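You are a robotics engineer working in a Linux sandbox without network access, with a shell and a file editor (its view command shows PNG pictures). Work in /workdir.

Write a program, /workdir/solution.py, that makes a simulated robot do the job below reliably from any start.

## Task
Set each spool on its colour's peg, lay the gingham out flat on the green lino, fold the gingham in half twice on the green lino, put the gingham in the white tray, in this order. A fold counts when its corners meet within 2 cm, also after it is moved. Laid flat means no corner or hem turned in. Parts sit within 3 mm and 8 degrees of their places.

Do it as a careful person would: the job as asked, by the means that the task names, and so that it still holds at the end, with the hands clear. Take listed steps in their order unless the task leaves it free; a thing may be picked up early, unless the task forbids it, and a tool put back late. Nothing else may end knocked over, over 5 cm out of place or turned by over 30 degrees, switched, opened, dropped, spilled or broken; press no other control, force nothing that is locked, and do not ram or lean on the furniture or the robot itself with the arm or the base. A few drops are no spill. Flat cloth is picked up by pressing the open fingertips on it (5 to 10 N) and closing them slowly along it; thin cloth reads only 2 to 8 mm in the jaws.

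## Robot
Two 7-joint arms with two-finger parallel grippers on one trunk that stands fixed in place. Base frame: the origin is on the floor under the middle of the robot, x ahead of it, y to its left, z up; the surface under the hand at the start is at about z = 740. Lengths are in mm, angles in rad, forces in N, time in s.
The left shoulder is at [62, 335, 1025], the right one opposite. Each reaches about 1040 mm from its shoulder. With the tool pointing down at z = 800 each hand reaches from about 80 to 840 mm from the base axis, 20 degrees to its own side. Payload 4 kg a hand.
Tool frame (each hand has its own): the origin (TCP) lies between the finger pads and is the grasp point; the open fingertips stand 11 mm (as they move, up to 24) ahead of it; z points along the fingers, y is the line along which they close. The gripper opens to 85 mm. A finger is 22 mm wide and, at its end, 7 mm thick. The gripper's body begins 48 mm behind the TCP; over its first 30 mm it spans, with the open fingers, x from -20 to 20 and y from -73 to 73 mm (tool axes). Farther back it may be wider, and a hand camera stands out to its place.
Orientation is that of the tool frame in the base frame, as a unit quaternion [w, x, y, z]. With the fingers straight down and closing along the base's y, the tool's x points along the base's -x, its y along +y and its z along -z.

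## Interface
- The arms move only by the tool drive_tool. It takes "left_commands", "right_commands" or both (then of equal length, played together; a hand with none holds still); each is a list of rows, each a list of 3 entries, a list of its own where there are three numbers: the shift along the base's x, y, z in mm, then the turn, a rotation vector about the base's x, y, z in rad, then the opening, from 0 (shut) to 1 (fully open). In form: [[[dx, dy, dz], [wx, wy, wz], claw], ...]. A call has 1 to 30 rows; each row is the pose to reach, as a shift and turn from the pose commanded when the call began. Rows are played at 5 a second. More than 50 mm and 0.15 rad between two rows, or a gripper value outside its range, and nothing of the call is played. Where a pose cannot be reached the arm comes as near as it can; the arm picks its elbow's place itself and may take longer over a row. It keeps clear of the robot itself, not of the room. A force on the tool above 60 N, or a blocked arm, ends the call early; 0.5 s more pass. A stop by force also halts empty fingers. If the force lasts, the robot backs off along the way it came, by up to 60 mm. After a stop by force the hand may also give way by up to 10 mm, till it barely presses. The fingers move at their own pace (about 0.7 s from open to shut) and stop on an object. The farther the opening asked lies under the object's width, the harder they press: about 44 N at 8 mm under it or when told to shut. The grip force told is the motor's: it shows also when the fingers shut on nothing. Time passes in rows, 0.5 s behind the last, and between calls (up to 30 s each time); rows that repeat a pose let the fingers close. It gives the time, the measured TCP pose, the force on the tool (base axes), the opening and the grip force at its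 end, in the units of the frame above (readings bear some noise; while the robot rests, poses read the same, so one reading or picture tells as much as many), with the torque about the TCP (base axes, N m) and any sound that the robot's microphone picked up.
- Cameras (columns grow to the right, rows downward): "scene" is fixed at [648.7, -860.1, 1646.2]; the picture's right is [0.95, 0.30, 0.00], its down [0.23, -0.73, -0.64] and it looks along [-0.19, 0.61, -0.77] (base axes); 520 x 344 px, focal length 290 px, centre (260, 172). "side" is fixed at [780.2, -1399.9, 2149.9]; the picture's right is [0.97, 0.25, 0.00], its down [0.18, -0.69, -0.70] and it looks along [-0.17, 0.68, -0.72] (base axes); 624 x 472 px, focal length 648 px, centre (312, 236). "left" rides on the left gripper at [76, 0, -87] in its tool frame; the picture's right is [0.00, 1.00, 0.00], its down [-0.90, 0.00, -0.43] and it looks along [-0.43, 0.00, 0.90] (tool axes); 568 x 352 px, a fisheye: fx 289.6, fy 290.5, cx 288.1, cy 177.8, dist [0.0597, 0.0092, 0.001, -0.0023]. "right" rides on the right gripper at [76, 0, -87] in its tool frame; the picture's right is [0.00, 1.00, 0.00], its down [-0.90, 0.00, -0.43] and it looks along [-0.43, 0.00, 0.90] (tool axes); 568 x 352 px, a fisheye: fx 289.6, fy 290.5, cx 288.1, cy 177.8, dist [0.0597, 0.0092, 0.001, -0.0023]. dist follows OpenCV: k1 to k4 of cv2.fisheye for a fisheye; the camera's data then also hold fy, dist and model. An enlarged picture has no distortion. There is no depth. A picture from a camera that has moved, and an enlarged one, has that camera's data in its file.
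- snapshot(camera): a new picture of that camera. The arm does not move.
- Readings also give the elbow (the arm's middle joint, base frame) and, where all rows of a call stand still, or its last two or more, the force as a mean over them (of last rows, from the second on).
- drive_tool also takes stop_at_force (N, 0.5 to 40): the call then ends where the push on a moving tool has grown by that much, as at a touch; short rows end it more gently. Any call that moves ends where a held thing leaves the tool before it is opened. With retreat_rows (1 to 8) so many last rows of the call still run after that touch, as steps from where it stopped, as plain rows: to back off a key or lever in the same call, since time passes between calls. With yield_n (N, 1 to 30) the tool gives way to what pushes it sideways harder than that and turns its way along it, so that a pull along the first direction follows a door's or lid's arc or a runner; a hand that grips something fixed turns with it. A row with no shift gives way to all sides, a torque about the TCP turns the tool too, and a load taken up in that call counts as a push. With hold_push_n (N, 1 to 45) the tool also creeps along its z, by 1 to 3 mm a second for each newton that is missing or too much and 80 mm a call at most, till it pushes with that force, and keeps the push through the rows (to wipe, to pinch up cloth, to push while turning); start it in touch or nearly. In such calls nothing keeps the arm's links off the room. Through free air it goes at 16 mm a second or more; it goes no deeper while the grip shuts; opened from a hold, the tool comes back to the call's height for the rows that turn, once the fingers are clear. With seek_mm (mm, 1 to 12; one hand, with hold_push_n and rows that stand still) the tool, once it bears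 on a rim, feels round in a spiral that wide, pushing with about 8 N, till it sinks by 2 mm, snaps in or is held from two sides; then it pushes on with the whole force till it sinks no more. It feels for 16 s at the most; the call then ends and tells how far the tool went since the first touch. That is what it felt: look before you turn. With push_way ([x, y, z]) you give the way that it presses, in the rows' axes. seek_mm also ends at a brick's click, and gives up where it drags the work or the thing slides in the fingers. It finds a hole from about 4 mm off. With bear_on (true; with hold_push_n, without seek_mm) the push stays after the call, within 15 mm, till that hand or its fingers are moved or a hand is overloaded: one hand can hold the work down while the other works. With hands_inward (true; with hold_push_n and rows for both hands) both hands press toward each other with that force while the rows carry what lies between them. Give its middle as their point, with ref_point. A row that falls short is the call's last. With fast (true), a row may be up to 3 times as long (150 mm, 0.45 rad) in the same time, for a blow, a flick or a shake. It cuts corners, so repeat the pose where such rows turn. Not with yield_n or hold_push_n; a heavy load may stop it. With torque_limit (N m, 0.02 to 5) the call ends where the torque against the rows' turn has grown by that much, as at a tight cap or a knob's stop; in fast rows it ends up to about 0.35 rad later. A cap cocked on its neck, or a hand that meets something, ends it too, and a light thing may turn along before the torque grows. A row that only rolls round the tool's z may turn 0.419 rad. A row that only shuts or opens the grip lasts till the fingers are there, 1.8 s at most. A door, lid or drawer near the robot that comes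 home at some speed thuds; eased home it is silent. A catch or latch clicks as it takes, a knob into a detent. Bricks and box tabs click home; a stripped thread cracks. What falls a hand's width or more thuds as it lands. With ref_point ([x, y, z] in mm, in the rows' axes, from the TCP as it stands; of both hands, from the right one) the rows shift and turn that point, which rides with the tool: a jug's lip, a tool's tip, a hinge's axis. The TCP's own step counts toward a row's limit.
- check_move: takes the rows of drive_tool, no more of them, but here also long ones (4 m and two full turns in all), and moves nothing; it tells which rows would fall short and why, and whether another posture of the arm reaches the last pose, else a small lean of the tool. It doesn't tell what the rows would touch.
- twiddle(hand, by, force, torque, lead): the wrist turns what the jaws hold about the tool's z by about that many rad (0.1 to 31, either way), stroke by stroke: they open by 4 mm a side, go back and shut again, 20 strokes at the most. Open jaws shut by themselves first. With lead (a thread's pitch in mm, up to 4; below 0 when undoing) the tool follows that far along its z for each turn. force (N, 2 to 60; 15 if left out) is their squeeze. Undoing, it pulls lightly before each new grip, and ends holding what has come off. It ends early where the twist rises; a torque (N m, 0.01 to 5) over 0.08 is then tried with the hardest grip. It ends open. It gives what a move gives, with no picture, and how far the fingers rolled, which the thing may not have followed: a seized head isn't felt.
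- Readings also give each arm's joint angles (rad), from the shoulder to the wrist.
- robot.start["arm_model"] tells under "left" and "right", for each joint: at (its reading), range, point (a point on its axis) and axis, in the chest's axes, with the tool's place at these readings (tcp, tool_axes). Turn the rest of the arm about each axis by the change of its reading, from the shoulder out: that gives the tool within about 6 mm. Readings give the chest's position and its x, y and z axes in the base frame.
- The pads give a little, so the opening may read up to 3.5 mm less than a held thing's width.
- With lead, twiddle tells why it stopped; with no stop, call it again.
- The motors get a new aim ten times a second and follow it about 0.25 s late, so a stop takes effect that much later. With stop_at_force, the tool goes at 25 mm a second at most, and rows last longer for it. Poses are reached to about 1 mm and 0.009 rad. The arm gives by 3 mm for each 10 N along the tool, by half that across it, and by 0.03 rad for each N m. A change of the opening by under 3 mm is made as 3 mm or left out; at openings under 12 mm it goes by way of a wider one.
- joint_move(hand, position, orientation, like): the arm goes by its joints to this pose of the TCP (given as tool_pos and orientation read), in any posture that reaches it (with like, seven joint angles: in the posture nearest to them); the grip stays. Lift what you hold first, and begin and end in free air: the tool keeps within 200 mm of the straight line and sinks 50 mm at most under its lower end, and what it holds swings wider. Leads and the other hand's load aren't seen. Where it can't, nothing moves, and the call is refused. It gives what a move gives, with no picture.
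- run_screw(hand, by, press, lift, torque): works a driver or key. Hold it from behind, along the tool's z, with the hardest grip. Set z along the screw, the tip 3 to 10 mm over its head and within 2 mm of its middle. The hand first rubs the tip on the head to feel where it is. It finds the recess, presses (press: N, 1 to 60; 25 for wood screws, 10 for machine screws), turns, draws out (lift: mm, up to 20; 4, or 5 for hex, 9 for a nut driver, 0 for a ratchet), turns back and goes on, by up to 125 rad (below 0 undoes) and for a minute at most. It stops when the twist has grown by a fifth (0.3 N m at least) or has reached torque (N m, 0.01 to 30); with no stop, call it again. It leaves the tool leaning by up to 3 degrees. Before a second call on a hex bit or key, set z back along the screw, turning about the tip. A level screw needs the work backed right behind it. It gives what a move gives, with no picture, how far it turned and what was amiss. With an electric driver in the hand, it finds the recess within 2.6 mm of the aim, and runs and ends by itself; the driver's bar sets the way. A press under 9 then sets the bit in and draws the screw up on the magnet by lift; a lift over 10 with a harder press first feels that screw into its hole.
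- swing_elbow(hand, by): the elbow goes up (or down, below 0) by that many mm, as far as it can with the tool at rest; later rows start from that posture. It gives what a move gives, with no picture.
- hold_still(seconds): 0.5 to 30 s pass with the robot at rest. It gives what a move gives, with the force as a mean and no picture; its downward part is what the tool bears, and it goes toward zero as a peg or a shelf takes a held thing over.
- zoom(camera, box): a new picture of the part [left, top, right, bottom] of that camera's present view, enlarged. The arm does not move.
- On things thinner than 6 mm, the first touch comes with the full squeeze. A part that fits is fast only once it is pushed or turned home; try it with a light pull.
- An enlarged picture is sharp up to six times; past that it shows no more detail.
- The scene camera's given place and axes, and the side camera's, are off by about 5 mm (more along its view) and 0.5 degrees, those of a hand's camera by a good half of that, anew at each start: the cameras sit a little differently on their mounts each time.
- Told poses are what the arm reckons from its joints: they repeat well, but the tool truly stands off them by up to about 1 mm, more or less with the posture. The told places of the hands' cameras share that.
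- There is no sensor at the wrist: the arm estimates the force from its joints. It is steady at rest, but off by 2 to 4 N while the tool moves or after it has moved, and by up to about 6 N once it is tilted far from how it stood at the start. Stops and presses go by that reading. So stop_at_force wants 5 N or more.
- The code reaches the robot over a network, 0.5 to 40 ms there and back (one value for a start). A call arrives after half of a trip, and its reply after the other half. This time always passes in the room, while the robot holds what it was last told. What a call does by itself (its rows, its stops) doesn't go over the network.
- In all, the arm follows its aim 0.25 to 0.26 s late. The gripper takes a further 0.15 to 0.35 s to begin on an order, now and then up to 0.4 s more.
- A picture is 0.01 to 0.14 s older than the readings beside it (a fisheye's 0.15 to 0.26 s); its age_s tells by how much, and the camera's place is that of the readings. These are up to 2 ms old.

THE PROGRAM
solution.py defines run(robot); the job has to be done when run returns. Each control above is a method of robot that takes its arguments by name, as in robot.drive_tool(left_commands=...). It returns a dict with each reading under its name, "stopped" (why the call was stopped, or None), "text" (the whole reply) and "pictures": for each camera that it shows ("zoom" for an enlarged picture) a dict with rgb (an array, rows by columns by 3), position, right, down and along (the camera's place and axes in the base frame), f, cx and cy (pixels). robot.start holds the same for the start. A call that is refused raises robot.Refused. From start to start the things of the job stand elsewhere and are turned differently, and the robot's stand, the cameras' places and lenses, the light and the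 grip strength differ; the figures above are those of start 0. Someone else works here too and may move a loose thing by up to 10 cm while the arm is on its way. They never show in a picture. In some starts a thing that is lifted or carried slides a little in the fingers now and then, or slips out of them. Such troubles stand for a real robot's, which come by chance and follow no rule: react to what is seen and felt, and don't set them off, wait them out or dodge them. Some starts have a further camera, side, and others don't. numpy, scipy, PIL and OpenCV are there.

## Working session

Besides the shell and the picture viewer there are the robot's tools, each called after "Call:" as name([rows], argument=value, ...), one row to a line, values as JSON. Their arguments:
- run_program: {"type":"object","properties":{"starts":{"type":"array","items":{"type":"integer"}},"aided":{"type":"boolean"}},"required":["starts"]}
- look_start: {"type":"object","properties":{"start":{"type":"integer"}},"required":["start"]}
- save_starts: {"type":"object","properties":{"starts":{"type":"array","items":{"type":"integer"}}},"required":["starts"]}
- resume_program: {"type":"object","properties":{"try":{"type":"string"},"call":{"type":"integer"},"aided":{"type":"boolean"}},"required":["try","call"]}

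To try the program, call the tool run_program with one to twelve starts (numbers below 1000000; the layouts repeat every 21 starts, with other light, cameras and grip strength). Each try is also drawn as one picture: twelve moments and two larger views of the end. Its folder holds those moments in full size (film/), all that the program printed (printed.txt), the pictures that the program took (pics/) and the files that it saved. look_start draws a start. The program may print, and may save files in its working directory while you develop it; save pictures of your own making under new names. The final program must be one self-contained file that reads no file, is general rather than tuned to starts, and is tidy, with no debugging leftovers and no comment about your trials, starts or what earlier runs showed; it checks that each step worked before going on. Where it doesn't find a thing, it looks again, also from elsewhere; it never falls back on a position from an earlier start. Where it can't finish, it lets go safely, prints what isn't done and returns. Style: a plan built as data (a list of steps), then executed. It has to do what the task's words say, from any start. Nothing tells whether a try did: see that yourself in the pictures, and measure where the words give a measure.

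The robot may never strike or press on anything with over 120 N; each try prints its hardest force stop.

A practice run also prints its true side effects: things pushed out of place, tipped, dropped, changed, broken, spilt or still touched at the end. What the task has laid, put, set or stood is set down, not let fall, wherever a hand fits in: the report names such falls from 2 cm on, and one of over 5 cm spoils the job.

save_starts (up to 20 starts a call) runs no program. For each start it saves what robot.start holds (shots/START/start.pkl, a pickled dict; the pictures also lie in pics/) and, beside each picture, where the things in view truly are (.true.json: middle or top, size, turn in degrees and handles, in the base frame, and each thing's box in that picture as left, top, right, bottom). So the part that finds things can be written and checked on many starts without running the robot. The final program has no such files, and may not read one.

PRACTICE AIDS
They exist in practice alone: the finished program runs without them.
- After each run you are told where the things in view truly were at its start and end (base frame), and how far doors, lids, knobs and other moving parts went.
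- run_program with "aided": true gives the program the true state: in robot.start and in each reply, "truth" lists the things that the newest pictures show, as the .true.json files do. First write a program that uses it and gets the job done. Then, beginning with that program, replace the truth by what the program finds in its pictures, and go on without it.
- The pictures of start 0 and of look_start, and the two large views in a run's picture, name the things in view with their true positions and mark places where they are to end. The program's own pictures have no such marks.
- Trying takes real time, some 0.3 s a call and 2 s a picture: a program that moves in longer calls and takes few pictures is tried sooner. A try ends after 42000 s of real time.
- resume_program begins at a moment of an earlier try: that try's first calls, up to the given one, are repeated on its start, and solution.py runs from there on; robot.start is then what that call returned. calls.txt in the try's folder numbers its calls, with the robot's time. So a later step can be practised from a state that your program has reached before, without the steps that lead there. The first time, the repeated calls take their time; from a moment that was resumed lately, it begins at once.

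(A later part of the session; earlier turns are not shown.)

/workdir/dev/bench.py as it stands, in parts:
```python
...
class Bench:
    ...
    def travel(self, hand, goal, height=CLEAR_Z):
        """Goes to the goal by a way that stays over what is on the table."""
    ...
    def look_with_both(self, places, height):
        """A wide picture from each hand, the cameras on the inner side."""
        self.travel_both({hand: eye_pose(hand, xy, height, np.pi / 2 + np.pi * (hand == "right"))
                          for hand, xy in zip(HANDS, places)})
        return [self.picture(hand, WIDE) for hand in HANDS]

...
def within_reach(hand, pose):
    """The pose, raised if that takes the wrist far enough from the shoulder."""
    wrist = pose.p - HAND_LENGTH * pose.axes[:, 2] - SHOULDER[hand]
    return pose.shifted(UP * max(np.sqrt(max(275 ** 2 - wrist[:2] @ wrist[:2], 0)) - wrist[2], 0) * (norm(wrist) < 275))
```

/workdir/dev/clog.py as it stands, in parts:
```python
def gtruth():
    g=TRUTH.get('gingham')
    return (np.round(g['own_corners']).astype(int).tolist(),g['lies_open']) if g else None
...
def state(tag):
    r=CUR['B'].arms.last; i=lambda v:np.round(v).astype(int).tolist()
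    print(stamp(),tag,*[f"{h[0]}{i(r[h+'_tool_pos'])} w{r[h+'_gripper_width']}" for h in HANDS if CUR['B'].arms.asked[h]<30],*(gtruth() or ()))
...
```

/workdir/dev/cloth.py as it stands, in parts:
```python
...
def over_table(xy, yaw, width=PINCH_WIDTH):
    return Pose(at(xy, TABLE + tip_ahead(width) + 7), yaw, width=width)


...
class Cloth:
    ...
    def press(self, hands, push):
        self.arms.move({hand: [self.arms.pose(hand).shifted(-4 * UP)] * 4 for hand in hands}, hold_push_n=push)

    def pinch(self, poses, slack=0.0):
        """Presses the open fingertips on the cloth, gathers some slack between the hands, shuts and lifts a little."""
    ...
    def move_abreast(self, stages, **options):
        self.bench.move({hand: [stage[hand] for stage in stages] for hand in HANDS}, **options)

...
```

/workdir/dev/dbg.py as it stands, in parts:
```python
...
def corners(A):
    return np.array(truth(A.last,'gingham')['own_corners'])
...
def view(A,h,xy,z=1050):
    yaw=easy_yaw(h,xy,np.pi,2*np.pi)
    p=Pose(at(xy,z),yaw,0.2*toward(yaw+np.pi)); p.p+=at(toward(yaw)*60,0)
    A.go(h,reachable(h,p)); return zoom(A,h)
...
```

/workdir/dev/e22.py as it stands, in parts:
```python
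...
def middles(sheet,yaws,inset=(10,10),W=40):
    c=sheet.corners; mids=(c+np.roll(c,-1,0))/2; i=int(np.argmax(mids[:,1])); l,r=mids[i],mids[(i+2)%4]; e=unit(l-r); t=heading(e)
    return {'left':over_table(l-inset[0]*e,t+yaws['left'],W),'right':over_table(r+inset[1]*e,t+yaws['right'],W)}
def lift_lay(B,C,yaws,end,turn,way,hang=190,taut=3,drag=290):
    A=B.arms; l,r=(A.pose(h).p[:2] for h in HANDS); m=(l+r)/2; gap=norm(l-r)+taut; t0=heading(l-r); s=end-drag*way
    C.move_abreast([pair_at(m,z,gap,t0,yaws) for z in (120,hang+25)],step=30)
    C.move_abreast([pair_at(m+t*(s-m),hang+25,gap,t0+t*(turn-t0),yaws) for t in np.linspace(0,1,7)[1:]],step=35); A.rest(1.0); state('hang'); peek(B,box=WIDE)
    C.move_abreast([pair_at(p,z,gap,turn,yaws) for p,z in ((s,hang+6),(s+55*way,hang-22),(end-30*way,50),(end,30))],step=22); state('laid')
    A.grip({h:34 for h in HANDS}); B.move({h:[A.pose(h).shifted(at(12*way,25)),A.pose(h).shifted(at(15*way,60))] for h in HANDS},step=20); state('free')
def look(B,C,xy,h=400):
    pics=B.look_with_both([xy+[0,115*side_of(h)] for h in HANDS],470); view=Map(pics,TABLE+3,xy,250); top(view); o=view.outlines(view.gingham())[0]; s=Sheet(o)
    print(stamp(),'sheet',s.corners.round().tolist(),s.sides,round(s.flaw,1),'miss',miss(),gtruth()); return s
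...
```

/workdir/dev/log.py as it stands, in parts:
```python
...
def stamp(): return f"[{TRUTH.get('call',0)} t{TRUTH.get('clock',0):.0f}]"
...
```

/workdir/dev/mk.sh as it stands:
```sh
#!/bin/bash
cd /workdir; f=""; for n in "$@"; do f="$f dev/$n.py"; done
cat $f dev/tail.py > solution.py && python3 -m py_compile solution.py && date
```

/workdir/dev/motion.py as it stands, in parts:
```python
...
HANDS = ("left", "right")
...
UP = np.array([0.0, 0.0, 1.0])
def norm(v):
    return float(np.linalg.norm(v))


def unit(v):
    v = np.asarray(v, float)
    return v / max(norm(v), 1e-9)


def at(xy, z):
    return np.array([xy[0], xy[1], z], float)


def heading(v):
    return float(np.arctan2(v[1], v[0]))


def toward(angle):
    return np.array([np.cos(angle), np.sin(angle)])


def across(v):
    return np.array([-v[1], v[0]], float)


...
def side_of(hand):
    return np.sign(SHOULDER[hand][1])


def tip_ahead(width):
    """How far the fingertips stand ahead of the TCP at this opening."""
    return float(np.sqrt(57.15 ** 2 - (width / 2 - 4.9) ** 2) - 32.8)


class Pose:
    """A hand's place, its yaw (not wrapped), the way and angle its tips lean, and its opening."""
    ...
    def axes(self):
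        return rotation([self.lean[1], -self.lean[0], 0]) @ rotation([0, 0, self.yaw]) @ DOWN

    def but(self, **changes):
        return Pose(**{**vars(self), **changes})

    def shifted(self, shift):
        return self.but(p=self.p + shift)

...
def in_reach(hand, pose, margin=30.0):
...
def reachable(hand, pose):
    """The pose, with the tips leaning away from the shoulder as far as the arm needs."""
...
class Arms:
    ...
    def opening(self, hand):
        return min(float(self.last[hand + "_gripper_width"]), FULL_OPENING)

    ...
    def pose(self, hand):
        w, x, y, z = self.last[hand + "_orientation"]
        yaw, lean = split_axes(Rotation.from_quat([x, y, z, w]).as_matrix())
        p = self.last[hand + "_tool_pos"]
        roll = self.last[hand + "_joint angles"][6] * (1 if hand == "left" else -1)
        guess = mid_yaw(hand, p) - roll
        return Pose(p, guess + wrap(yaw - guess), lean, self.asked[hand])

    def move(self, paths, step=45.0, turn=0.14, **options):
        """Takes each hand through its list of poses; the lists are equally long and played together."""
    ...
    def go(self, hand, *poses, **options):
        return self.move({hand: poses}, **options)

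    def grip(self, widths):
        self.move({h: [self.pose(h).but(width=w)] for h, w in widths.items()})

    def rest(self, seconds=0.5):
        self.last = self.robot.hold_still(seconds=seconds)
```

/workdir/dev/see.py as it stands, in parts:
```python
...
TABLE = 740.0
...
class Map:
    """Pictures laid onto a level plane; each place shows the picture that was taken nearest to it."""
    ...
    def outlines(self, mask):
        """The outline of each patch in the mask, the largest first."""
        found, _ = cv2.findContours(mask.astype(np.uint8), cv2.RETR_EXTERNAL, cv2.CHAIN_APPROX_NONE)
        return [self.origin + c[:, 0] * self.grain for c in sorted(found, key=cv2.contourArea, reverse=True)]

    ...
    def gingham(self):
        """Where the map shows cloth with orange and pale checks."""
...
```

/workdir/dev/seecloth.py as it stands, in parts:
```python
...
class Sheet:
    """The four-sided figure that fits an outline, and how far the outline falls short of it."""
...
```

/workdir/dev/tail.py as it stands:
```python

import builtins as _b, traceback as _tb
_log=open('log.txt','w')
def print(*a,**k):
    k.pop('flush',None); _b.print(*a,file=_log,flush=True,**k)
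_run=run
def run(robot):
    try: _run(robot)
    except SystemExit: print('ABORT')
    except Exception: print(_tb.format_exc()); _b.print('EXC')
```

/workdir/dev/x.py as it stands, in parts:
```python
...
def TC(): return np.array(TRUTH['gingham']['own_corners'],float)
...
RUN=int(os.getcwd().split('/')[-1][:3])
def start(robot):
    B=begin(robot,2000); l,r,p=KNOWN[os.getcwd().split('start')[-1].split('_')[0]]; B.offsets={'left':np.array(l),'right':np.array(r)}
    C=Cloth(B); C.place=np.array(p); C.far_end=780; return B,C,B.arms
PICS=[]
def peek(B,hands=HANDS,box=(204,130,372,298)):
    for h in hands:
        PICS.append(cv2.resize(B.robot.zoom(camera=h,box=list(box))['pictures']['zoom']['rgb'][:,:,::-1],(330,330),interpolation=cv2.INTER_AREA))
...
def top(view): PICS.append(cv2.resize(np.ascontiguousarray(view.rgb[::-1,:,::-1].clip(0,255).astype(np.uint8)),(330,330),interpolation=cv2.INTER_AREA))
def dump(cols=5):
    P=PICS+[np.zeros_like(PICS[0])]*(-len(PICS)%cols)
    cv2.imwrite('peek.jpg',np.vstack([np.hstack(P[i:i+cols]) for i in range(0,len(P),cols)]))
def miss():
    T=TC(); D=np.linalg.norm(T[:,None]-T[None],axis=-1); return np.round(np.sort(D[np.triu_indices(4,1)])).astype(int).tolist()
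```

Call:
resume_program(try="034_start8", call=110, aided=true)

```text
start 8: the program ran to its end; ended at 311 s after 41 calls; force stops 0; side effects: none; picture: runs/035_start8/film.png
truly, at the start (base frame, mm): red linen spool middle [493.0, 207.0, 769.0], turned -90.0 degrees; green linen spool middle [641.0, 231.0, 769.0], turned -14.0 degrees; blue linen spool middle [373.0, 207.0, 769.0], turned -90.0 degrees; yellow linen spool middle [433.0, 207.0, 769.0], turned -90.0 degrees; black linen spool middle [553.0, 207.0, 769.0], turned -90.0 degrees; gingham middle [778.0, 235.0, 759.0], its own corners [[781.0, 200.0, 742.0], [794.0, 108.0, 756.0], [798.0, 100.0, 763.0], [672.0, 289.0, 741.0]], 27% lying open; green lino top [590.0, -85.0, 740.0], turned -90.0 degrees; fabric tray top [476.0, -430.0, 744.0], turned -73.0 degrees; thread stand middle [493.0, 295.0, 772.0], turned -90.0 degrees; thread board middle [493.0, 255.0, 744.0], turned -90.0 degrees; white tray middle [476.0, -430.0, 755.0], turned -73.0 degrees; yellow painting t-shirt middle [766.0, -410.0, 775.0], its own corners (two of the hem, then the upper outer ends) [[847.0, -415.0, 742.0], [771.0, -433.0, 741.0], [750.0, -312.0, 741.0], [827.0, -483.0, 743.0]], the middle of its top edge [674.0, -357.0, 742.0], 17% lying open
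truly, at the end (base frame, mm): red linen spool middle [493.0, 207.0, 769.0], turned -90.0 degrees; green linen spool middle [672.0, 236.0, 754.0], turned -90.0 degrees; blue linen spool middle [373.0, 207.0, 769.0], turned -90.0 degrees; yellow linen spool middle [433.0, 207.0, 769.0], turned -90.0 degrees; black linen spool middle [553.0, 207.0, 769.0], turned -90.0 degrees; gingham middle [485.0, -10.0, 749.0], its own corners [[438.0, -46.0, 741.0], [356.0, 81.0, 741.0], [416.0, -140.0, 741.0], [454.0, -104.0, 741.0]], 33% lying open; green lino top [590.0, -85.0, 740.0], turned -90.0 degrees; fabric tray top [476.0, -430.0, 744.0], turned -73.0 degrees; thread board middle [493.0, 255.0, 744.0], turned -90.0 degrees; thread stand middle [493.0, 295.0, 772.0], turned -90.0 degrees; white tray middle [476.0, -430.0, 755.0], turned -73.0 degrees
```

```bash
cd /workdir; cut -c1-260 runs/035_start8/log.txt
```

```text
[5 t246] sheet [[328.0, -220.0], [706.0, -226.0], [700.0, 128.0], [329.0, 131.0]] [378.2 354.4 371.2 351.1] 5.4 miss [354, 356, 366, 369, 507, 515] ([[333, 134, 741], [330, -222, 743], [699, -229, 741], [699, 125, 746]], 0.98)
[9 t260] pinched l[514, 119, 788] w2.8 r[517, -213, 788] w2.8 [[344, 132, 741], [346, -225, 743], [688, -228, 741], [684, 126, 746]] 0.91
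[12 t268] hang l[667, -247, 955] w2.8 r[333, -247, 954] w2.8 [[688, -257, 764], [333, -251, 755], [328, -265, 756], [675, -275, 767]] 0.07
[15 t272] laid l[668, 43, 770] w2.8 r[332, 43, 770] w2.8 [[679, -128, 742], [321, -128, 741], [317, -132, 742], [671, -129, 749]] 0.5
[17 t275] free [[679, -128, 742], [321, -128, 741], [317, -132, 742], [671, -129, 749]] 0.51
[22 t281] sheet [[317.0, -134.0], [682.0, -129.0], [675.0, 54.0], [318.0, 52.0]] [365.5 183.9 357.2 186.4] 4.6 miss [6, 11, 350, 354, 358, 362] ([[679, -128, 742], [321, -128, 741], [317, -132, 742], [671, -129, 749]], 0.51)
[26 t291] pinched l[498, 44, 787] w2.0 r[500, -122, 789] w2.4 [[664, -127, 741], [339, -130, 741], [339, -136, 742], [655, -128, 749]] 0.46
[31 t296] hang l[290, 38, 945] w2.0 r[291, -131, 945] w2.4 [[379, -33, 741], [276, 31, 736], [275, -138, 758], [303, -123, 761]] 0.13
[34 t300] laid l[580, 37, 772] w2.4 r[580, -131, 772] w2.4 [[440, -46, 741], [356, 81, 741], [417, -139, 741], [454, -104, 741]] 0.33
[36 t302] free [[438, -46, 741], [356, 81, 741], [416, -140, 741], [454, -104, 741]] 0.33
[41 t310] sheet [[430.0, -139.0], [601.0, -141.0], [587.0, 101.0], [350.0, 114.0]] [171.7 242.5 236.7 264.7] 56.9 miss [52, 60, 97, 151, 209, 229] ([[438, -46, 741], [356, 81, 741], [416, -140, 741], [454, -104, 741]], 0.33)
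```

View /workdir/runs/035_start8/peek.jpg

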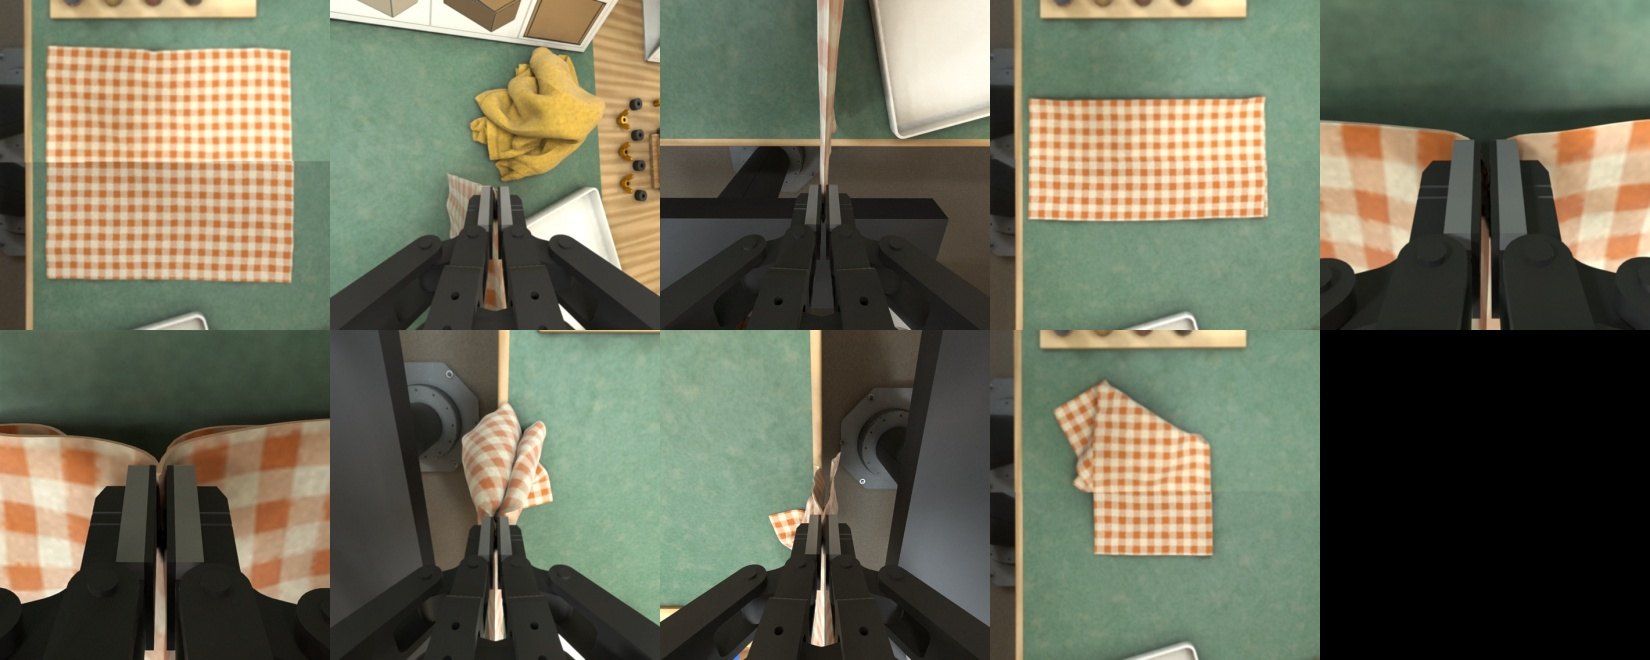

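```bash
cd /workdir
grep -n "hold_still" runs/035_start8/calls.txt | tail -8; sed -i '/^def run/,$d' dev/e22.py; mv dev/e22.py dev/y.py; cat > dev/e23.py <<'E'
def run(robot):
    B,C,A=start(robot); h='right'
    for W,push,inset,rows in [(60,6,10,1),(80,6,10,1),(60,12,10,1),(60,6,28,1),(60,6,10,8),(40,12,10,8)]:
        T=TC()[:,:2]; e=unit(T[0]+T[3]-T[1]-T[2]); xy=T.mean(0)+inset*across(e)
        P=over_table(xy,heading(e)+np.pi/2,W); B.travel(h,P); C.press([h],push); z=A.pose(h).p[2]
        A.move({h:[A.pose(h).but(width=W*(1-(i+1)/rows)) for i in range(rows)]},hold_push_n=push); w0=A.opening(h); z1=A.pose(h).p[2]
        B.go(h,A.pose(h).shifted(25*UP)); w1=A.opening(h); peek(B,[h])
        B.go(h,A.pose(h).shifted(55*UP),step=25); A.rest(); peek(B,[h],box=(144,40,432,328))
        print(stamp(),(W,push,inset,rows),'z',z,z1,'w',w0,w1,A.opening(h),A.last[h+'_finger_force'],gtruth())
        B.go(h,A.pose(h).but(p=at(xy,770)),step=25); C.press([h],4); A.move({h:[A.pose(h).but(width=W)]},hold_push_n=4); B.go(h,A.pose(h).shifted(60*UP)); print('   after',miss(),gtruth()); dump(6)
E
dev/mk.sh motion see seecloth bench cloth log clog x y e23
```

```text
112:112 245.3 s hold_still
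114:114 246.4 s hold_still
122:122 267.8 s hold_still
129:129 279.6 s hold_still
131:131 280.6 s hold_still
141:141 295.7 s hold_still
148:148 309.5 s hold_still
150:150 310.5 s hold_still
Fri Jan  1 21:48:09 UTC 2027
```

Call:
resume_program(try="035_start8", call=131, aided=true)

```text
start 8: the program ran to its end; ended at 370 s after 64 calls; force stops 0; side effects: none; picture: runs/036_start8/film.png
truly, at the start (base frame, mm): red linen spool middle [493.0, 207.0, 769.0], turned -90.0 degrees; green linen spool middle [641.0, 231.0, 769.0], turned -14.0 degrees; blue linen spool middle [373.0, 207.0, 769.0], turned -90.0 degrees; yellow linen spool middle [433.0, 207.0, 769.0], turned -90.0 degrees; black linen spool middle [553.0, 207.0, 769.0], turned -90.0 degrees; gingham middle [778.0, 235.0, 759.0], its own corners [[781.0, 200.0, 742.0], [794.0, 108.0, 756.0], [798.0, 100.0, 763.0], [672.0, 289.0, 741.0]], 27% lying open; green lino top [590.0, -85.0, 740.0], turned -90.0 degrees; fabric tray top [476.0, -430.0, 744.0], turned -73.0 degrees; thread stand middle [493.0, 295.0, 772.0], turned -90.0 degrees; thread board middle [493.0, 255.0, 744.0], turned -90.0 degrees; white tray middle [476.0, -430.0, 755.0], turned -73.0 degrees; yellow painting t-shirt middle [766.0, -410.0, 775.0], its own corners (two of the hem, then the upper outer ends) [[847.0, -415.0, 742.0], [771.0, -433.0, 741.0], [750.0, -312.0, 741.0], [827.0, -483.0, 743.0]], the middle of its top edge [674.0, -357.0, 742.0], 17% lying open
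truly, at the end (base frame, mm): red linen spool middle [493.0, 207.0, 769.0], turned -90.0 degrees; green linen spool middle [672.0, 236.0, 754.0], turned -90.0 degrees; blue linen spool middle [373.0, 207.0, 769.0], turned -90.0 degrees; yellow linen spool middle [433.0, 207.0, 769.0], turned -90.0 degrees; black linen spool middle [553.0, 207.0, 769.0], turned -90.0 degrees; gingham middle [501.0, -89.0, 749.0], its own corners [[592.0, -202.0, 741.0], [470.0, -205.0, 742.0], [465.0, -210.0, 748.0], [561.0, -203.0, 745.0]], 36% lying open; green lino top [590.0, -85.0, 740.0], turned -90.0 degrees; fabric tray top [476.0, -430.0, 744.0], turned -73.0 degrees; white tray middle [476.0, -430.0, 755.0], turned -73.0 degrees; yellow painting t-shirt middle [766.0, -410.0, 775.0], its own corners (two of the hem, then the upper outer ends) [[847.0, -415.0, 742.0], [771.0, -433.0, 741.0], [750.0, -312.0, 741.0], [827.0, -483.0, 743.0]], the middle of its top edge [674.0, -357.0, 742.0], 17% lying open; thread board middle [493.0, 255.0, 744.0], turned -90.0 degrees; thread stand middle [493.0, 295.0, 772.0], turned -90.0 degrees; wing nut middle [627.0, -620.0, 751.0], turned -10.0 degrees
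EXC
```

```bash
cd /workdir; cut -c1-260 runs/036_start8/log.txt
```

```text
[8 t297] (60, 6, 10, 1) z 761.6 767.1 w 4.4 4.4 4.4 5.2 ([[636, -162, 741], [401, -173, 741], [399, -179, 742], [599, -169, 749]], 0.39)
   after [5, 39, 205, 207, 243, 244] ([[648, -156, 741], [406, -174, 741], [405, -179, 742], [611, -165, 748]], 0.41)
[20 t311] (80, 6, 10, 1) z 753.7 765.9 w 0.0 0.0 0.0 21.5 ([[609, -183, 741], [404, -172, 741], [404, -178, 742], [573, -183, 747]], 0.4)
   after [6, 30, 200, 201, 229, 230] ([[633, -171, 741], [404, -172, 741], [403, -178, 742], [604, -174, 746]], 0.41)
[27 t321]   NOT OK {'right': (array([ 513., -163.,  757.]), 1.58, array([0., 0.]), array([ 512., -162.,  764.]), 1.58, [0.319, 0.777, -0.051, 1.724, 0.059, 0.642, -1.963])} stopped in row 1 (right hand): the held thing left the tool; the commanded pose is now 
[32 t324] (60, 12, 10, 1) z 756.9 764.0 w 0.0 0.0 0.0 22.8 ([[633, -171, 741], [404, -172, 741], [403, -178, 742], [604, -174, 747]], 0.41)
   after [6, 30, 200, 201, 229, 230] ([[633, -171, 741], [404, -172, 741], [403, -178, 742], [604, -174, 747]], 0.41)
[44 t341] (60, 6, 28, 1) z 761.3 766.7 w 2.8 2.8 2.8 9.8 ([[565, -196, 743], [482, -206, 764], [472, -210, 767], [535, -187, 764]], 0.32)
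   after [10, 28, 120, 125, 147, 153] ([[609, -194, 742], [462, -204, 741], [457, -209, 748], [581, -194, 746]], 0.36)
[56 t358] (60, 6, 10, 8) z 760.5 765.9 w 0.0 0.0 0.0 22.6 ([[580, -204, 741], [476, -205, 742], [469, -210, 747], [551, -200, 746]], 0.35)
   after [9, 26, 108, 114, 133, 139] ([[603, -197, 741], [470, -205, 742], [465, -210, 748], [578, -196, 746]], 0.35)
[64 t370]   NOT OK {'right': (array([ 534., -191.,  790.]), 1.65, array([0., 0.]), array([ 528., -193.,  780.]), 1.65, [0.281, 0.752, -0.002, 1.696, 0.0, 0.693, -1.768])} None []
Traceback (most recent call last):
  File "solution.py", line 1127, in run
    try: _run(robot)
         ~~~~^^^^^^^
  File "solution.py", line 1116, in run
    B.go(h,A.pose(h).shifted(25*UP)); w1=A.opening(h); peek(B,[h])
    ~~~~^^^^^^^^^^^^^^^^^^^^^^^^^^^^
  File "solution.py", line 635, in go
    self.move({hand: poses}, **options)
    ~~~~~~~~~^^^^^^^^^^^^^^^^^^^^^^^^^^
  File "solution.py", line 632, in move
    raise Trouble(self.arms.last["stopped"] or "a pose is out of reach")
<run_path>.Trouble: a pose is out of reach
```

View /workdir/runs/036_start8/peek.jpg

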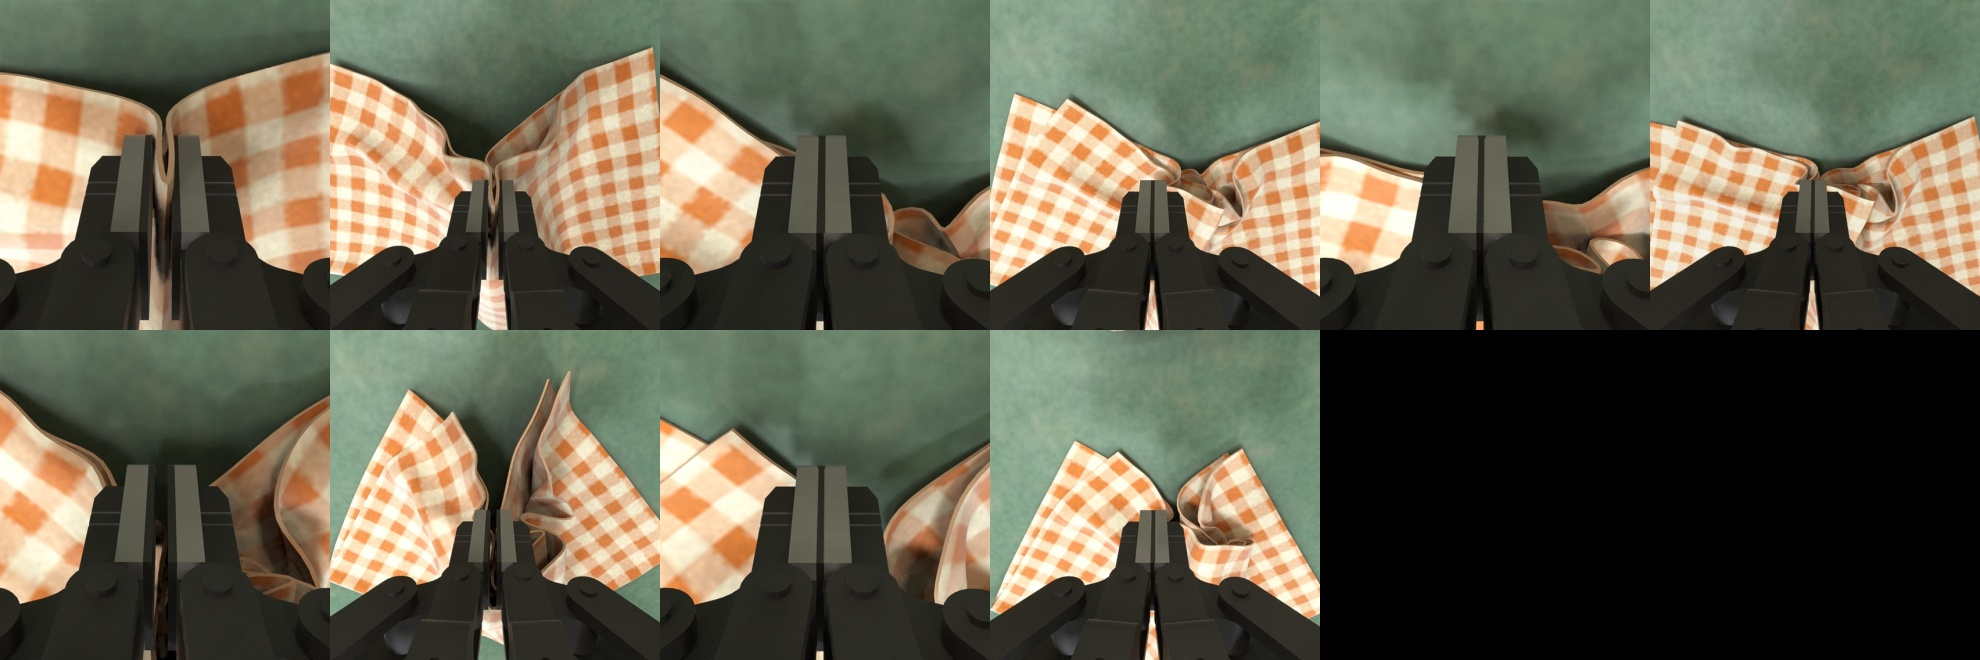

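```bash
cd /workdir && cat > dev/e24.py <<'E'
def run(robot):
    B,C,A=start(robot); s=look(B,C,C.place)
    Y={'left':np.pi,'right':0}; W,inset={37:(60,(10,10)),38:(70,(10,12)),39:(56,(12,8))}[RUN]
    C.pinch(middles(s,Y,inset,W)); peek(B)
    lift_lay(B,C,Y,C.place+[90,-20],np.pi/2,np.array([1.,0]),hang=180,taut=1,drag=280)
    s=look(B,C,C.place); dump()
E
dev/mk.sh motion see seecloth bench cloth log clog x y e24
```

```text
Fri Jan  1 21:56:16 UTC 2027
```

Call:
resume_program(try="035_start8", call=131, aided=true)

```text
start 8: the program ran to its end; ended at 319 s after 24 calls; force stops 0; side effects: none; picture: runs/037_start8/film.png
truly, at the start (base frame, mm): red linen spool middle [493.0, 207.0, 769.0], turned -90.0 degrees; green linen spool middle [641.0, 231.0, 769.0], turned -14.0 degrees; blue linen spool middle [373.0, 207.0, 769.0], turned -90.0 degrees; yellow linen spool middle [433.0, 207.0, 769.0], turned -90.0 degrees; black linen spool middle [553.0, 207.0, 769.0], turned -90.0 degrees; gingham middle [778.0, 235.0, 759.0], its own corners [[781.0, 200.0, 742.0], [794.0, 108.0, 756.0], [798.0, 100.0, 763.0], [672.0, 289.0, 741.0]], 27% lying open; green lino top [590.0, -85.0, 740.0], turned -90.0 degrees; fabric tray top [476.0, -430.0, 744.0], turned -73.0 degrees; thread stand middle [493.0, 295.0, 772.0], turned -90.0 degrees; thread board middle [493.0, 255.0, 744.0], turned -90.0 degrees; white tray middle [476.0, -430.0, 755.0], turned -73.0 degrees; yellow painting t-shirt middle [766.0, -410.0, 775.0], its own corners (two of the hem, then the upper outer ends) [[847.0, -415.0, 742.0], [771.0, -433.0, 741.0], [750.0, -312.0, 741.0], [827.0, -483.0, 743.0]], the middle of its top edge [674.0, -357.0, 742.0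], 17% lying open
truly, at the end (base frame, mm): red linen spool middle [493.0, 207.0, 769.0], turned -90.0 degrees; green linen spool middle [672.0, 236.0, 754.0], turned -90.0 degrees; blue linen spool middle [373.0, 207.0, 769.0], turned -90.0 degrees; yellow linen spool middle [433.0, 207.0, 769.0], turned -90.0 degrees; black linen spool middle [553.0, 207.0, 769.0], turned -90.0 degrees; gingham middle [519.0, -43.0, 747.0], its own corners [[432.0, -23.0, 741.0], [384.0, -39.0, 745.0], [434.0, -140.0, 741.0], [456.0, -150.0, 741.0]], 30% lying open; green lino top [590.0, -85.0, 740.0], turned -90.0 degrees; fabric tray top [476.0, -430.0, 744.0], turned -73.0 degrees; thread board middle [493.0, 255.0, 744.0], turned -90.0 degrees; thread stand middle [493.0, 295.0, 772.0], turned -90.0 degrees; white tray middle [476.0, -430.0, 755.0], turned -73.0 degrees
```

Call:
resume_program(try="035_start8", call=131, aided=true)

```text
start 8: the program ran to its end; ended at 321 s after 24 calls; force stops 0; side effects: none; picture: runs/038_start8/film.png
truly, at the start (base frame, mm): red linen spool middle [493.0, 207.0, 769.0], turned -90.0 degrees; green linen spool middle [641.0, 231.0, 769.0], turned -14.0 degrees; blue linen spool middle [373.0, 207.0, 769.0], turned -90.0 degrees; yellow linen spool middle [433.0, 207.0, 769.0], turned -90.0 degrees; black linen spool middle [553.0, 207.0, 769.0], turned -90.0 degrees; gingham middle [778.0, 235.0, 759.0], its own corners [[781.0, 200.0, 742.0], [794.0, 108.0, 756.0], [798.0, 100.0, 763.0], [672.0, 289.0, 741.0]], 27% lying open; green lino top [590.0, -85.0, 740.0], turned -90.0 degrees; fabric tray top [476.0, -430.0, 744.0], turned -73.0 degrees; thread stand middle [493.0, 295.0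, 772.0], turned -90.0 degrees; thread board middle [493.0, 255.0, 744.0], turned -90.0 degrees; white tray middle [476.0, -430.0, 755.0], turned -73.0 degrees; yellow painting t-shirt middle [766.0, -410.0, 775.0], its own corners (two of the hem, then the upper outer ends) [[847.0, -415.0, 742.0], [771.0, -433.0, 741.0], [750.0, -312.0, 741.0], [827.0, -483.0, 743.0]], the middle of its top edge [674.0, -357.0, 742.0], 17% lying open
truly, at the end (base frame, mm): red linen spool middle [493.0, 207.0, 769.0], turned -90.0 degrees; green linen spool middle [672.0, 236.0, 754.0], turned -90.0 degrees; blue linen spool middle [373.0, 207.0, 769.0], turned -90.0 degrees; yellow linen spool middle [433.0, 207.0, 769.0], turned -90.0 degrees; black linen spool middle [553.0, 207.0, 769.0], turned -90.0 degrees; gingham middle [539.0, -72.0, 744.0], its own corners [[441.0, -152.0, 741.0], [456.0, -162.0, 743.0], [454.0, -166.0, 747.0], [479.0, -148.0, 741.0]], 26% lying open; green lino top [590.0, -85.0, 740.0], turned -90.0 degrees; fabric tray top [476.0, -430.0, 744.0], turned -73.0 degrees; thread board middle [493.0, 255.0, 744.0], turned -90.0 degrees; thread stand middle [493.0, 295.0, 772.0], turned -90.0 degrees; white tray middle [476.0, -430.0, 755.0], turned -73.0 degrees
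```

Call:
resume_program(try="035_start8", call=131, aided=true)

```text
start 8: the program ran to its end; ended at 316 s after 24 calls; force stops 0; side effects: none; picture: runs/039_start8/film.png
truly, at the start (base frame, mm): red linen spool middle [493.0, 207.0, 769.0], turned -90.0 degrees; green linen spool middle [641.0, 231.0, 769.0], turned -14.0 degrees; blue linen spool middle [373.0, 207.0, 769.0], turned -90.0 degrees; yellow linen spool middle [433.0, 207.0, 769.0], turned -90.0 degrees; black linen spool middle [553.0, 207.0, 769.0], turned -90.0 degrees; gingham middle [778.0, 235.0, 759.0], its own corners [[781.0, 200.0, 742.0], [794.0, 108.0, 756.0], [798.0, 100.0, 763.0], [672.0, 289.0, 741.0]], 27% lying open; green lino top [590.0, -85.0, 740.0], turned -90.0 degrees; fabric tray top [476.0, -430.0, 744.0], turned -73.0 degrees; thread stand middle [493.0, 295.0, 772.0], turned -90.0 degrees; thread board middle [493.0, 255.0, 744.0], turned -90.0 degrees; white tray middle [476.0, -430.0, 755.0], turned -73.0 degrees; yellow painting t-shirt middle [766.0, -410.0, 775.0], its own corners (two of the hem, then the upper outer ends) [[847.0, -415.0, 742.0], [771.0, -433.0, 741.0], [750.0, -312.0, 741.0], [827.0, -483.0, 743.0]], the middle of its top edge [674.0, -357.0, 742.0], 17% lying open
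truly, at the end (base frame, mm): red linen spool middle [493.0, 207.0, 769.0], turned -90.0 degrees; green linen spool middle [672.0, 236.0, 754.0], turned -90.0 degrees; blue linen spool middle [373.0, 207.0, 769.0], turned -90.0 degrees; yellow linen spool middle [433.0, 207.0, 769.0], turned -90.0 degrees; black linen spool middle [553.0, 207.0, 769.0], turned -90.0 degrees; gingham middle [521.0, -42.0, 747.0], its own corners [[448.0, -68.0, 741.0], [395.0, -40.0, 741.0], [434.0, -139.0, 741.0], [456.0, -148.0, 741.0]], 29% lying open; green lino top [590.0, -85.0, 740.0], turned -90.0 degrees; fabric tray top [476.0, -430.0, 744.0], turned -73.0 degrees; thread board middle [493.0, 255.0, 744.0], turned -90.0 degrees; thread stand middle [493.0, 295.0, 772.0], turned -90.0 degrees; white tray middle [476.0, -430.0, 755.0], turned -73.0 degrees
```

```bash
cd /workdir; for r in 037 038 039; do cut -c1-260 runs/${r}_start8/log.txt | tail -n +2; done; python3 -c "
import cv2,numpy as np
cv2.imwrite('view/m.png',np.vstack([cv2.imread(f'runs/{r}_start8/peek.jpg')[:660].reshape(2,330,-1,3).transpose(1,0,2,3).reshape(330,-1,3)[:,330:6*330] for r in ('037','038','039')]))"
```

```text
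[9 t299] pinched l[497, 44, 786] w4.0 r[500, -121, 789] w10.8 [[657, -119, 741], [344, -120, 741], [342, -123, 742], [644, -122, 748]] 0.43
[14 t304] hang l[320, 16, 945] w4.0 r[320, -150, 944] w10.8 [[356, -41, 741], [280, -45, 709], [290, -142, 758], [349, -146, 776]] 0.1
[17 t308] laid l[600, 15, 771] w4.4 r[600, -150, 770] w10.8 [[432, -23, 741], [386, -38, 747], [434, -139, 741], [456, -150, 741]] 0.29
[19 t311] free [[432, -23, 741], [384, -39, 745], [434, -140, 741], [456, -150, 741]] 0.3
[24 t319] sheet [[327.0, -126.0], [620.0, -167.0], [627.0, 15.0], [458.0, 71.0]] [295.2 181.4 178.3 236.3] 100.2 miss [24, 51, 113, 117, 129, 132] ([[432, -23, 741], [384, -39, 745], [434, -140, 741], [456, -150, 741]], 0.3)
[9 t299] pinched l[497, 44, 786] w4.0 r[499, -119, 790] w4.0 [[653, -124, 741], [359, -132, 741], [355, -136, 742], [642, -126, 749]] 0.42
[14 t305] hang l[320, 15, 945] w4.0 r[320, -150, 945] w4.0 [[329, -148, 755], [315, -157, 773], [304, -162, 775], [347, -151, 777]] 0.05
[17 t309] laid l[600, 15, 770] w4.0 r[600, -149, 773] w4.4 [[438, -150, 741], [454, -160, 743], [451, -164, 747], [476, -146, 741]] 0.23
[19 t313] free [[441, -152, 741], [456, -162, 743], [454, -166, 747], [479, -148, 741]] 0.26
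[24 t321] sheet [[441.0, -165.0], [636.0, -164.0], [632.0, 24.0], [451.0, 23.0]] [195.  187.9 181.2 188.4] 12.6 miss [6, 18, 20, 27, 31, 38] ([[441, -152, 741], [456, -162, 743], [454, -166, 747], [479, -148, 741]], 0.26)
[9 t296] pinched l[497, 42, 787] w3.2 r[499, -123, 787] w10.8 [[655, -122, 742], [344, -116, 741], [340, -120, 742], [643, -123, 748]] 0.43
[14 t301] hang l[320, 16, 944] w3.2 r[320, -150, 945] w10.8 [[364, -74, 741], [295, -33, 741], [291, -142, 758], [343, -147, 778]] 0.09
[17 t305] laid l[601, 16, 771] w3.6 r[600, -150, 770] w10.8 [[447, -68, 741], [398, -39, 743], [435, -137, 741], [457, -147, 741]] 0.27
[19 t308] free [[448, -68, 741], [395, -40, 741], [434, -139, 741], [456, -148, 741]] 0.29
[24 t316] sheet [[377.0, -133.0], [621.0, -162.0], [624.0, 23.0], [448.0, 70.0]] [245.3 184.3 182.3 214.3] 57.5 miss [24, 60, 72, 80, 106, 124] ([[448, -68, 741], [395, -40, 741], [434, -139, 741], [456, -148, 741]], 0.29)
```

View /workdir/view/m.png

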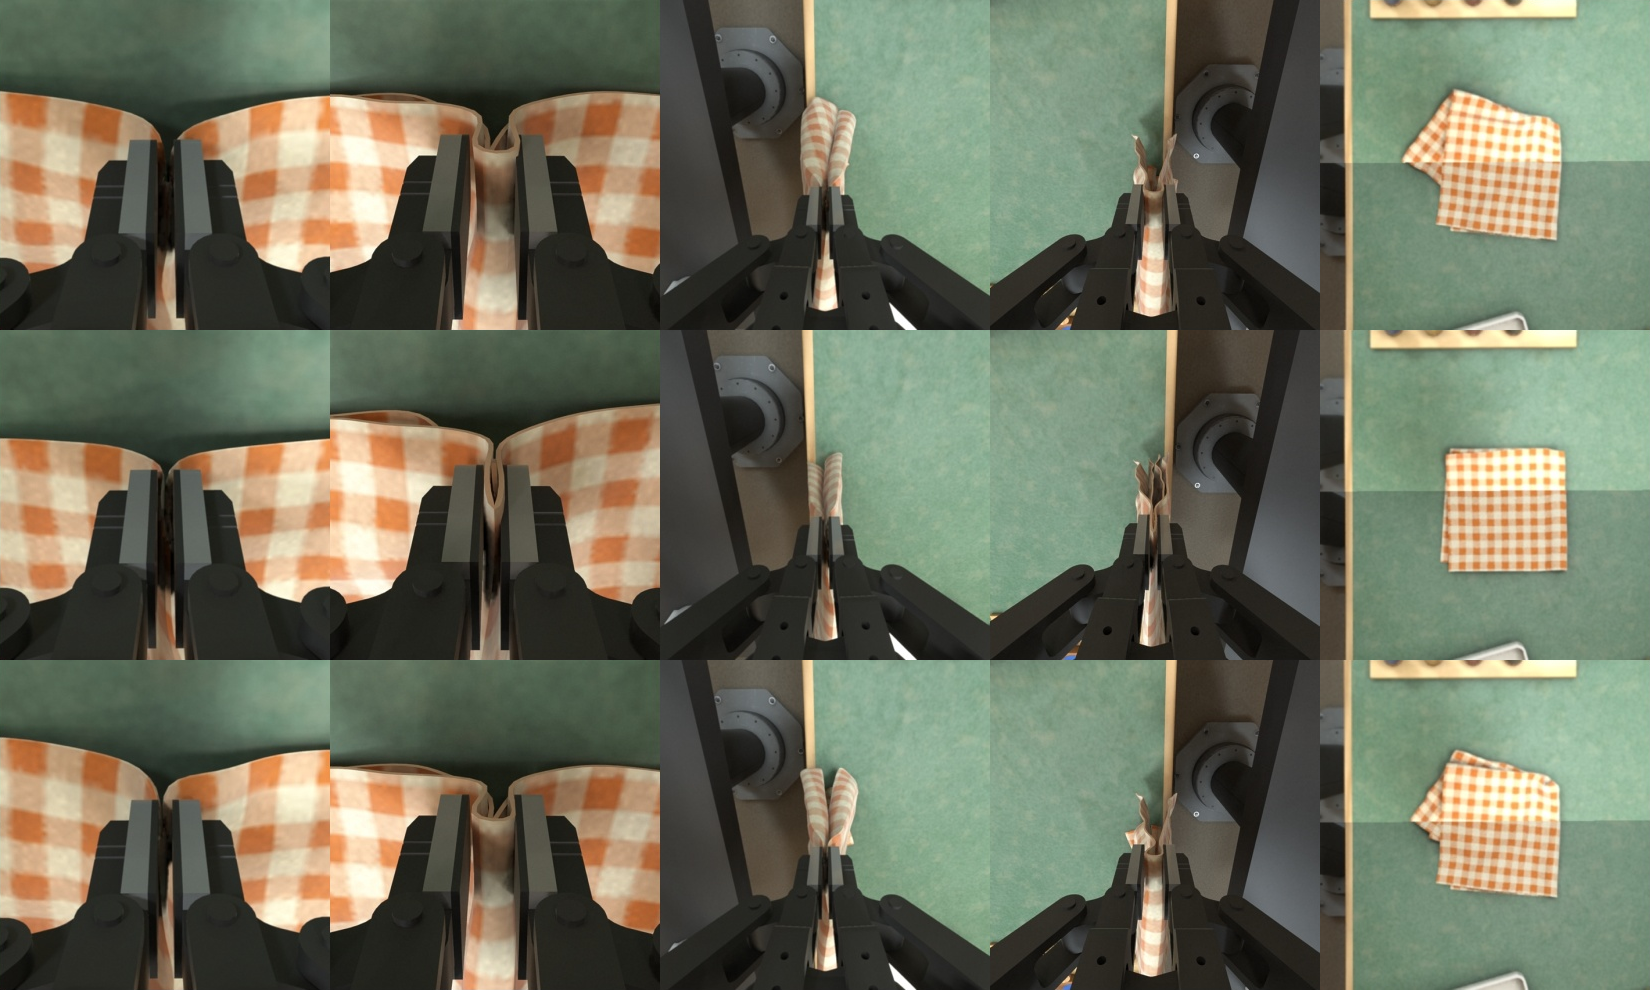

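```bash
cd /workdir && ls runs/037_start8/pics | head -30 | tr '\n' ' '; python3 -c "
import cv2,numpy as np,glob
o=[]
for r in ('037','038'):
    f=sorted(glob.glob(f'runs/{r}_start8/pics/*zoom*.png')); print(f)
    o.append(cv2.resize(cv2.imread(f[3])[120:480,100:460],(720,720),interpolation=cv2.INTER_CUBIC))
cv2.imwrite('view/m.png',np.hstack(o))"
```

```text
169_zoom.json 169_zoom.png 171_zoom.json 171_zoom.png 177_zoom.json 177_zoom.png 178_zoom.json 178_zoom.png 182_zoom.json 182_zoom.png 183_zoom.json 183_zoom.png 190_zoom.json 190_zoom.png 192_zoom.json 192_zoom.png ['runs/037_start8/pics/169_zoom.png', 'runs/037_start8/pics/171_zoom.png', 'runs/037_start8/pics/177_zoom.png', 'runs/037_start8/pics/178_zoom.png', 'runs/037_start8/pics/182_zoom.png', 'runs/037_start8/pics/183_zoom.png', 'runs/037_start8/pics/190_zoom.png', 'runs/037_start8/pics/192_zoom.png']
['runs/038_start8/pics/169_zoom.png', 'runs/038_start8/pics/171_zoom.png', 'runs/038_start8/pics/177_zoom.png', 'runs/038_start8/pics/178_zoom.png', 'runs/038_start8/pics/182_zoom.png', 'runs/038_start8/pics/183_zoom.png', 'runs/038_start8/pics/190_zoom.png', 'runs/038_start8/pics/192_zoom.png']
```

View /workdir/view/m.png

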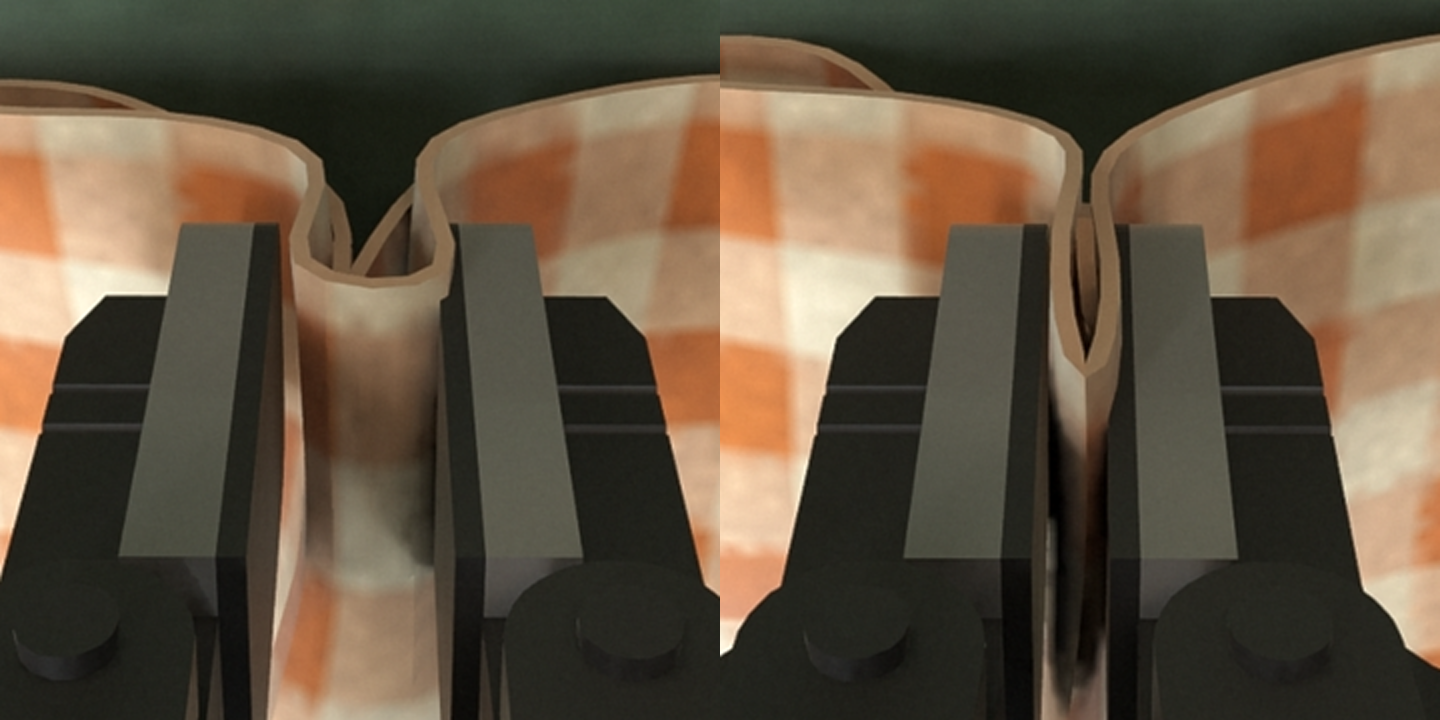

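```bash
cd /workdir
cat > dev/y.py <<'E'
def leaning(hand,pose,way):
    for a in np.arange(0,0.7,0.02):
        t=pose.but(lean=a*way).shifted(11*np.sin(a)*UP-(tip_ahead(pose.width)*np.sin(a))*at(way,0))
        if in_reach(hand,t,20): return t
    return pose
def pair_at(middle,z,gap,turn,yaws):
    P={h:Pose(at(middle+side_of(h)*gap/2*toward(turn),TABLE+z),turn+yaws[h],width=0) for h in HANDS}
    return {h:reachable(h,within_reach(h,p)) for h,p in P.items()}
def middles(sheet,yaws,inset=(10,10),W=40,alongx=False,off=0):
    c=sheet.corners; mids=(c+np.roll(c,-1,0))/2; i=int(np.argmax(mids[:,0 if alongx else 1])); l,r=mids[i],mids[(i+2)%4]; e=unit(l-r); t=heading(e); o=off*across(e)
    return {'left':leaning('left',over_table(l-inset[0]*e+o,t+yaws['left'],W),e),'right':leaning('right',over_table(r+inset[1]*e+o,t+yaws['right'],W),-e)}
def lift_lay(B,C,yaws,end,turn,way,hang=190,taut=3,drag=290,W=34):
    A=B.arms; l,r=(A.pose(h).p[:2]+15*A.pose(h).axes[:2,2] for h in HANDS); m=(l+r)/2; gap=norm(l-r)+taut; t0=heading(l-r); s=end-drag*way
    C.move_abreast([pair_at(m,z,gap,t0,yaws) for z in (120,hang+25)],step=30)
    C.move_abreast([pair_at(m+t*(s-m),hang+25,gap,t0+t*(turn-t0),yaws) for t in np.linspace(0,1,7)[1:]],step=35); A.rest(1.0); state('hang')
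    C.move_abreast([pair_at(p,z,gap,turn,yaws) for p,z in ((s,hang+6),(s+55*way,hang-22),(end-30*way,50),(end,30))],step=22); state('laid')
    A.grip({h:W for h in HANDS}); B.move({h:[A.pose(h).shifted(at(12*way,25)),A.pose(h).shifted(at(15*way,60))] for h in HANDS},step=20); state('free'); peek(B)
def look(B,C,xy,h=400):
    pics=B.look_with_both([xy+[0,115*side_of(h)] for h in HANDS],470); view=Map(pics,TABLE+3,xy,230); top(view); o=view.outlines(view.gingham())[0]; s=Sheet(o)
    print(stamp(),'sheet',s.corners.round().tolist(),s.sides,round(s.flaw,1),'miss',miss()); return s
E
cat > dev/e25.py <<'E'
def run(robot):
    B,C,A=start(robot); s=look(B,C,C.place); PICS.pop()
    Y={'left':np.pi,'right':np.pi}
    C.pinch(middles(s,Y,W=62,alongx=True)); peek(B)
    lift_lay(B,C,Y,np.array([500,50.]),0.0,np.array([0,1.]),hang=180,drag=280)
    s=look(B,C,C.place); dump()
    Y={'left':np.pi,'right':0}
    C.pinch(middles(s,Y,W=76)); peek(B)
    lift_lay(B,C,Y,C.place+[90,-20],np.pi/2,np.array([1.,0]),hang=182,taut=1,drag=280)
    s=look(B,C,C.place); dump()
E
dev/mk.sh motion see seecloth bench cloth log clog x y e25
```

```text
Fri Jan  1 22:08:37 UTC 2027
```

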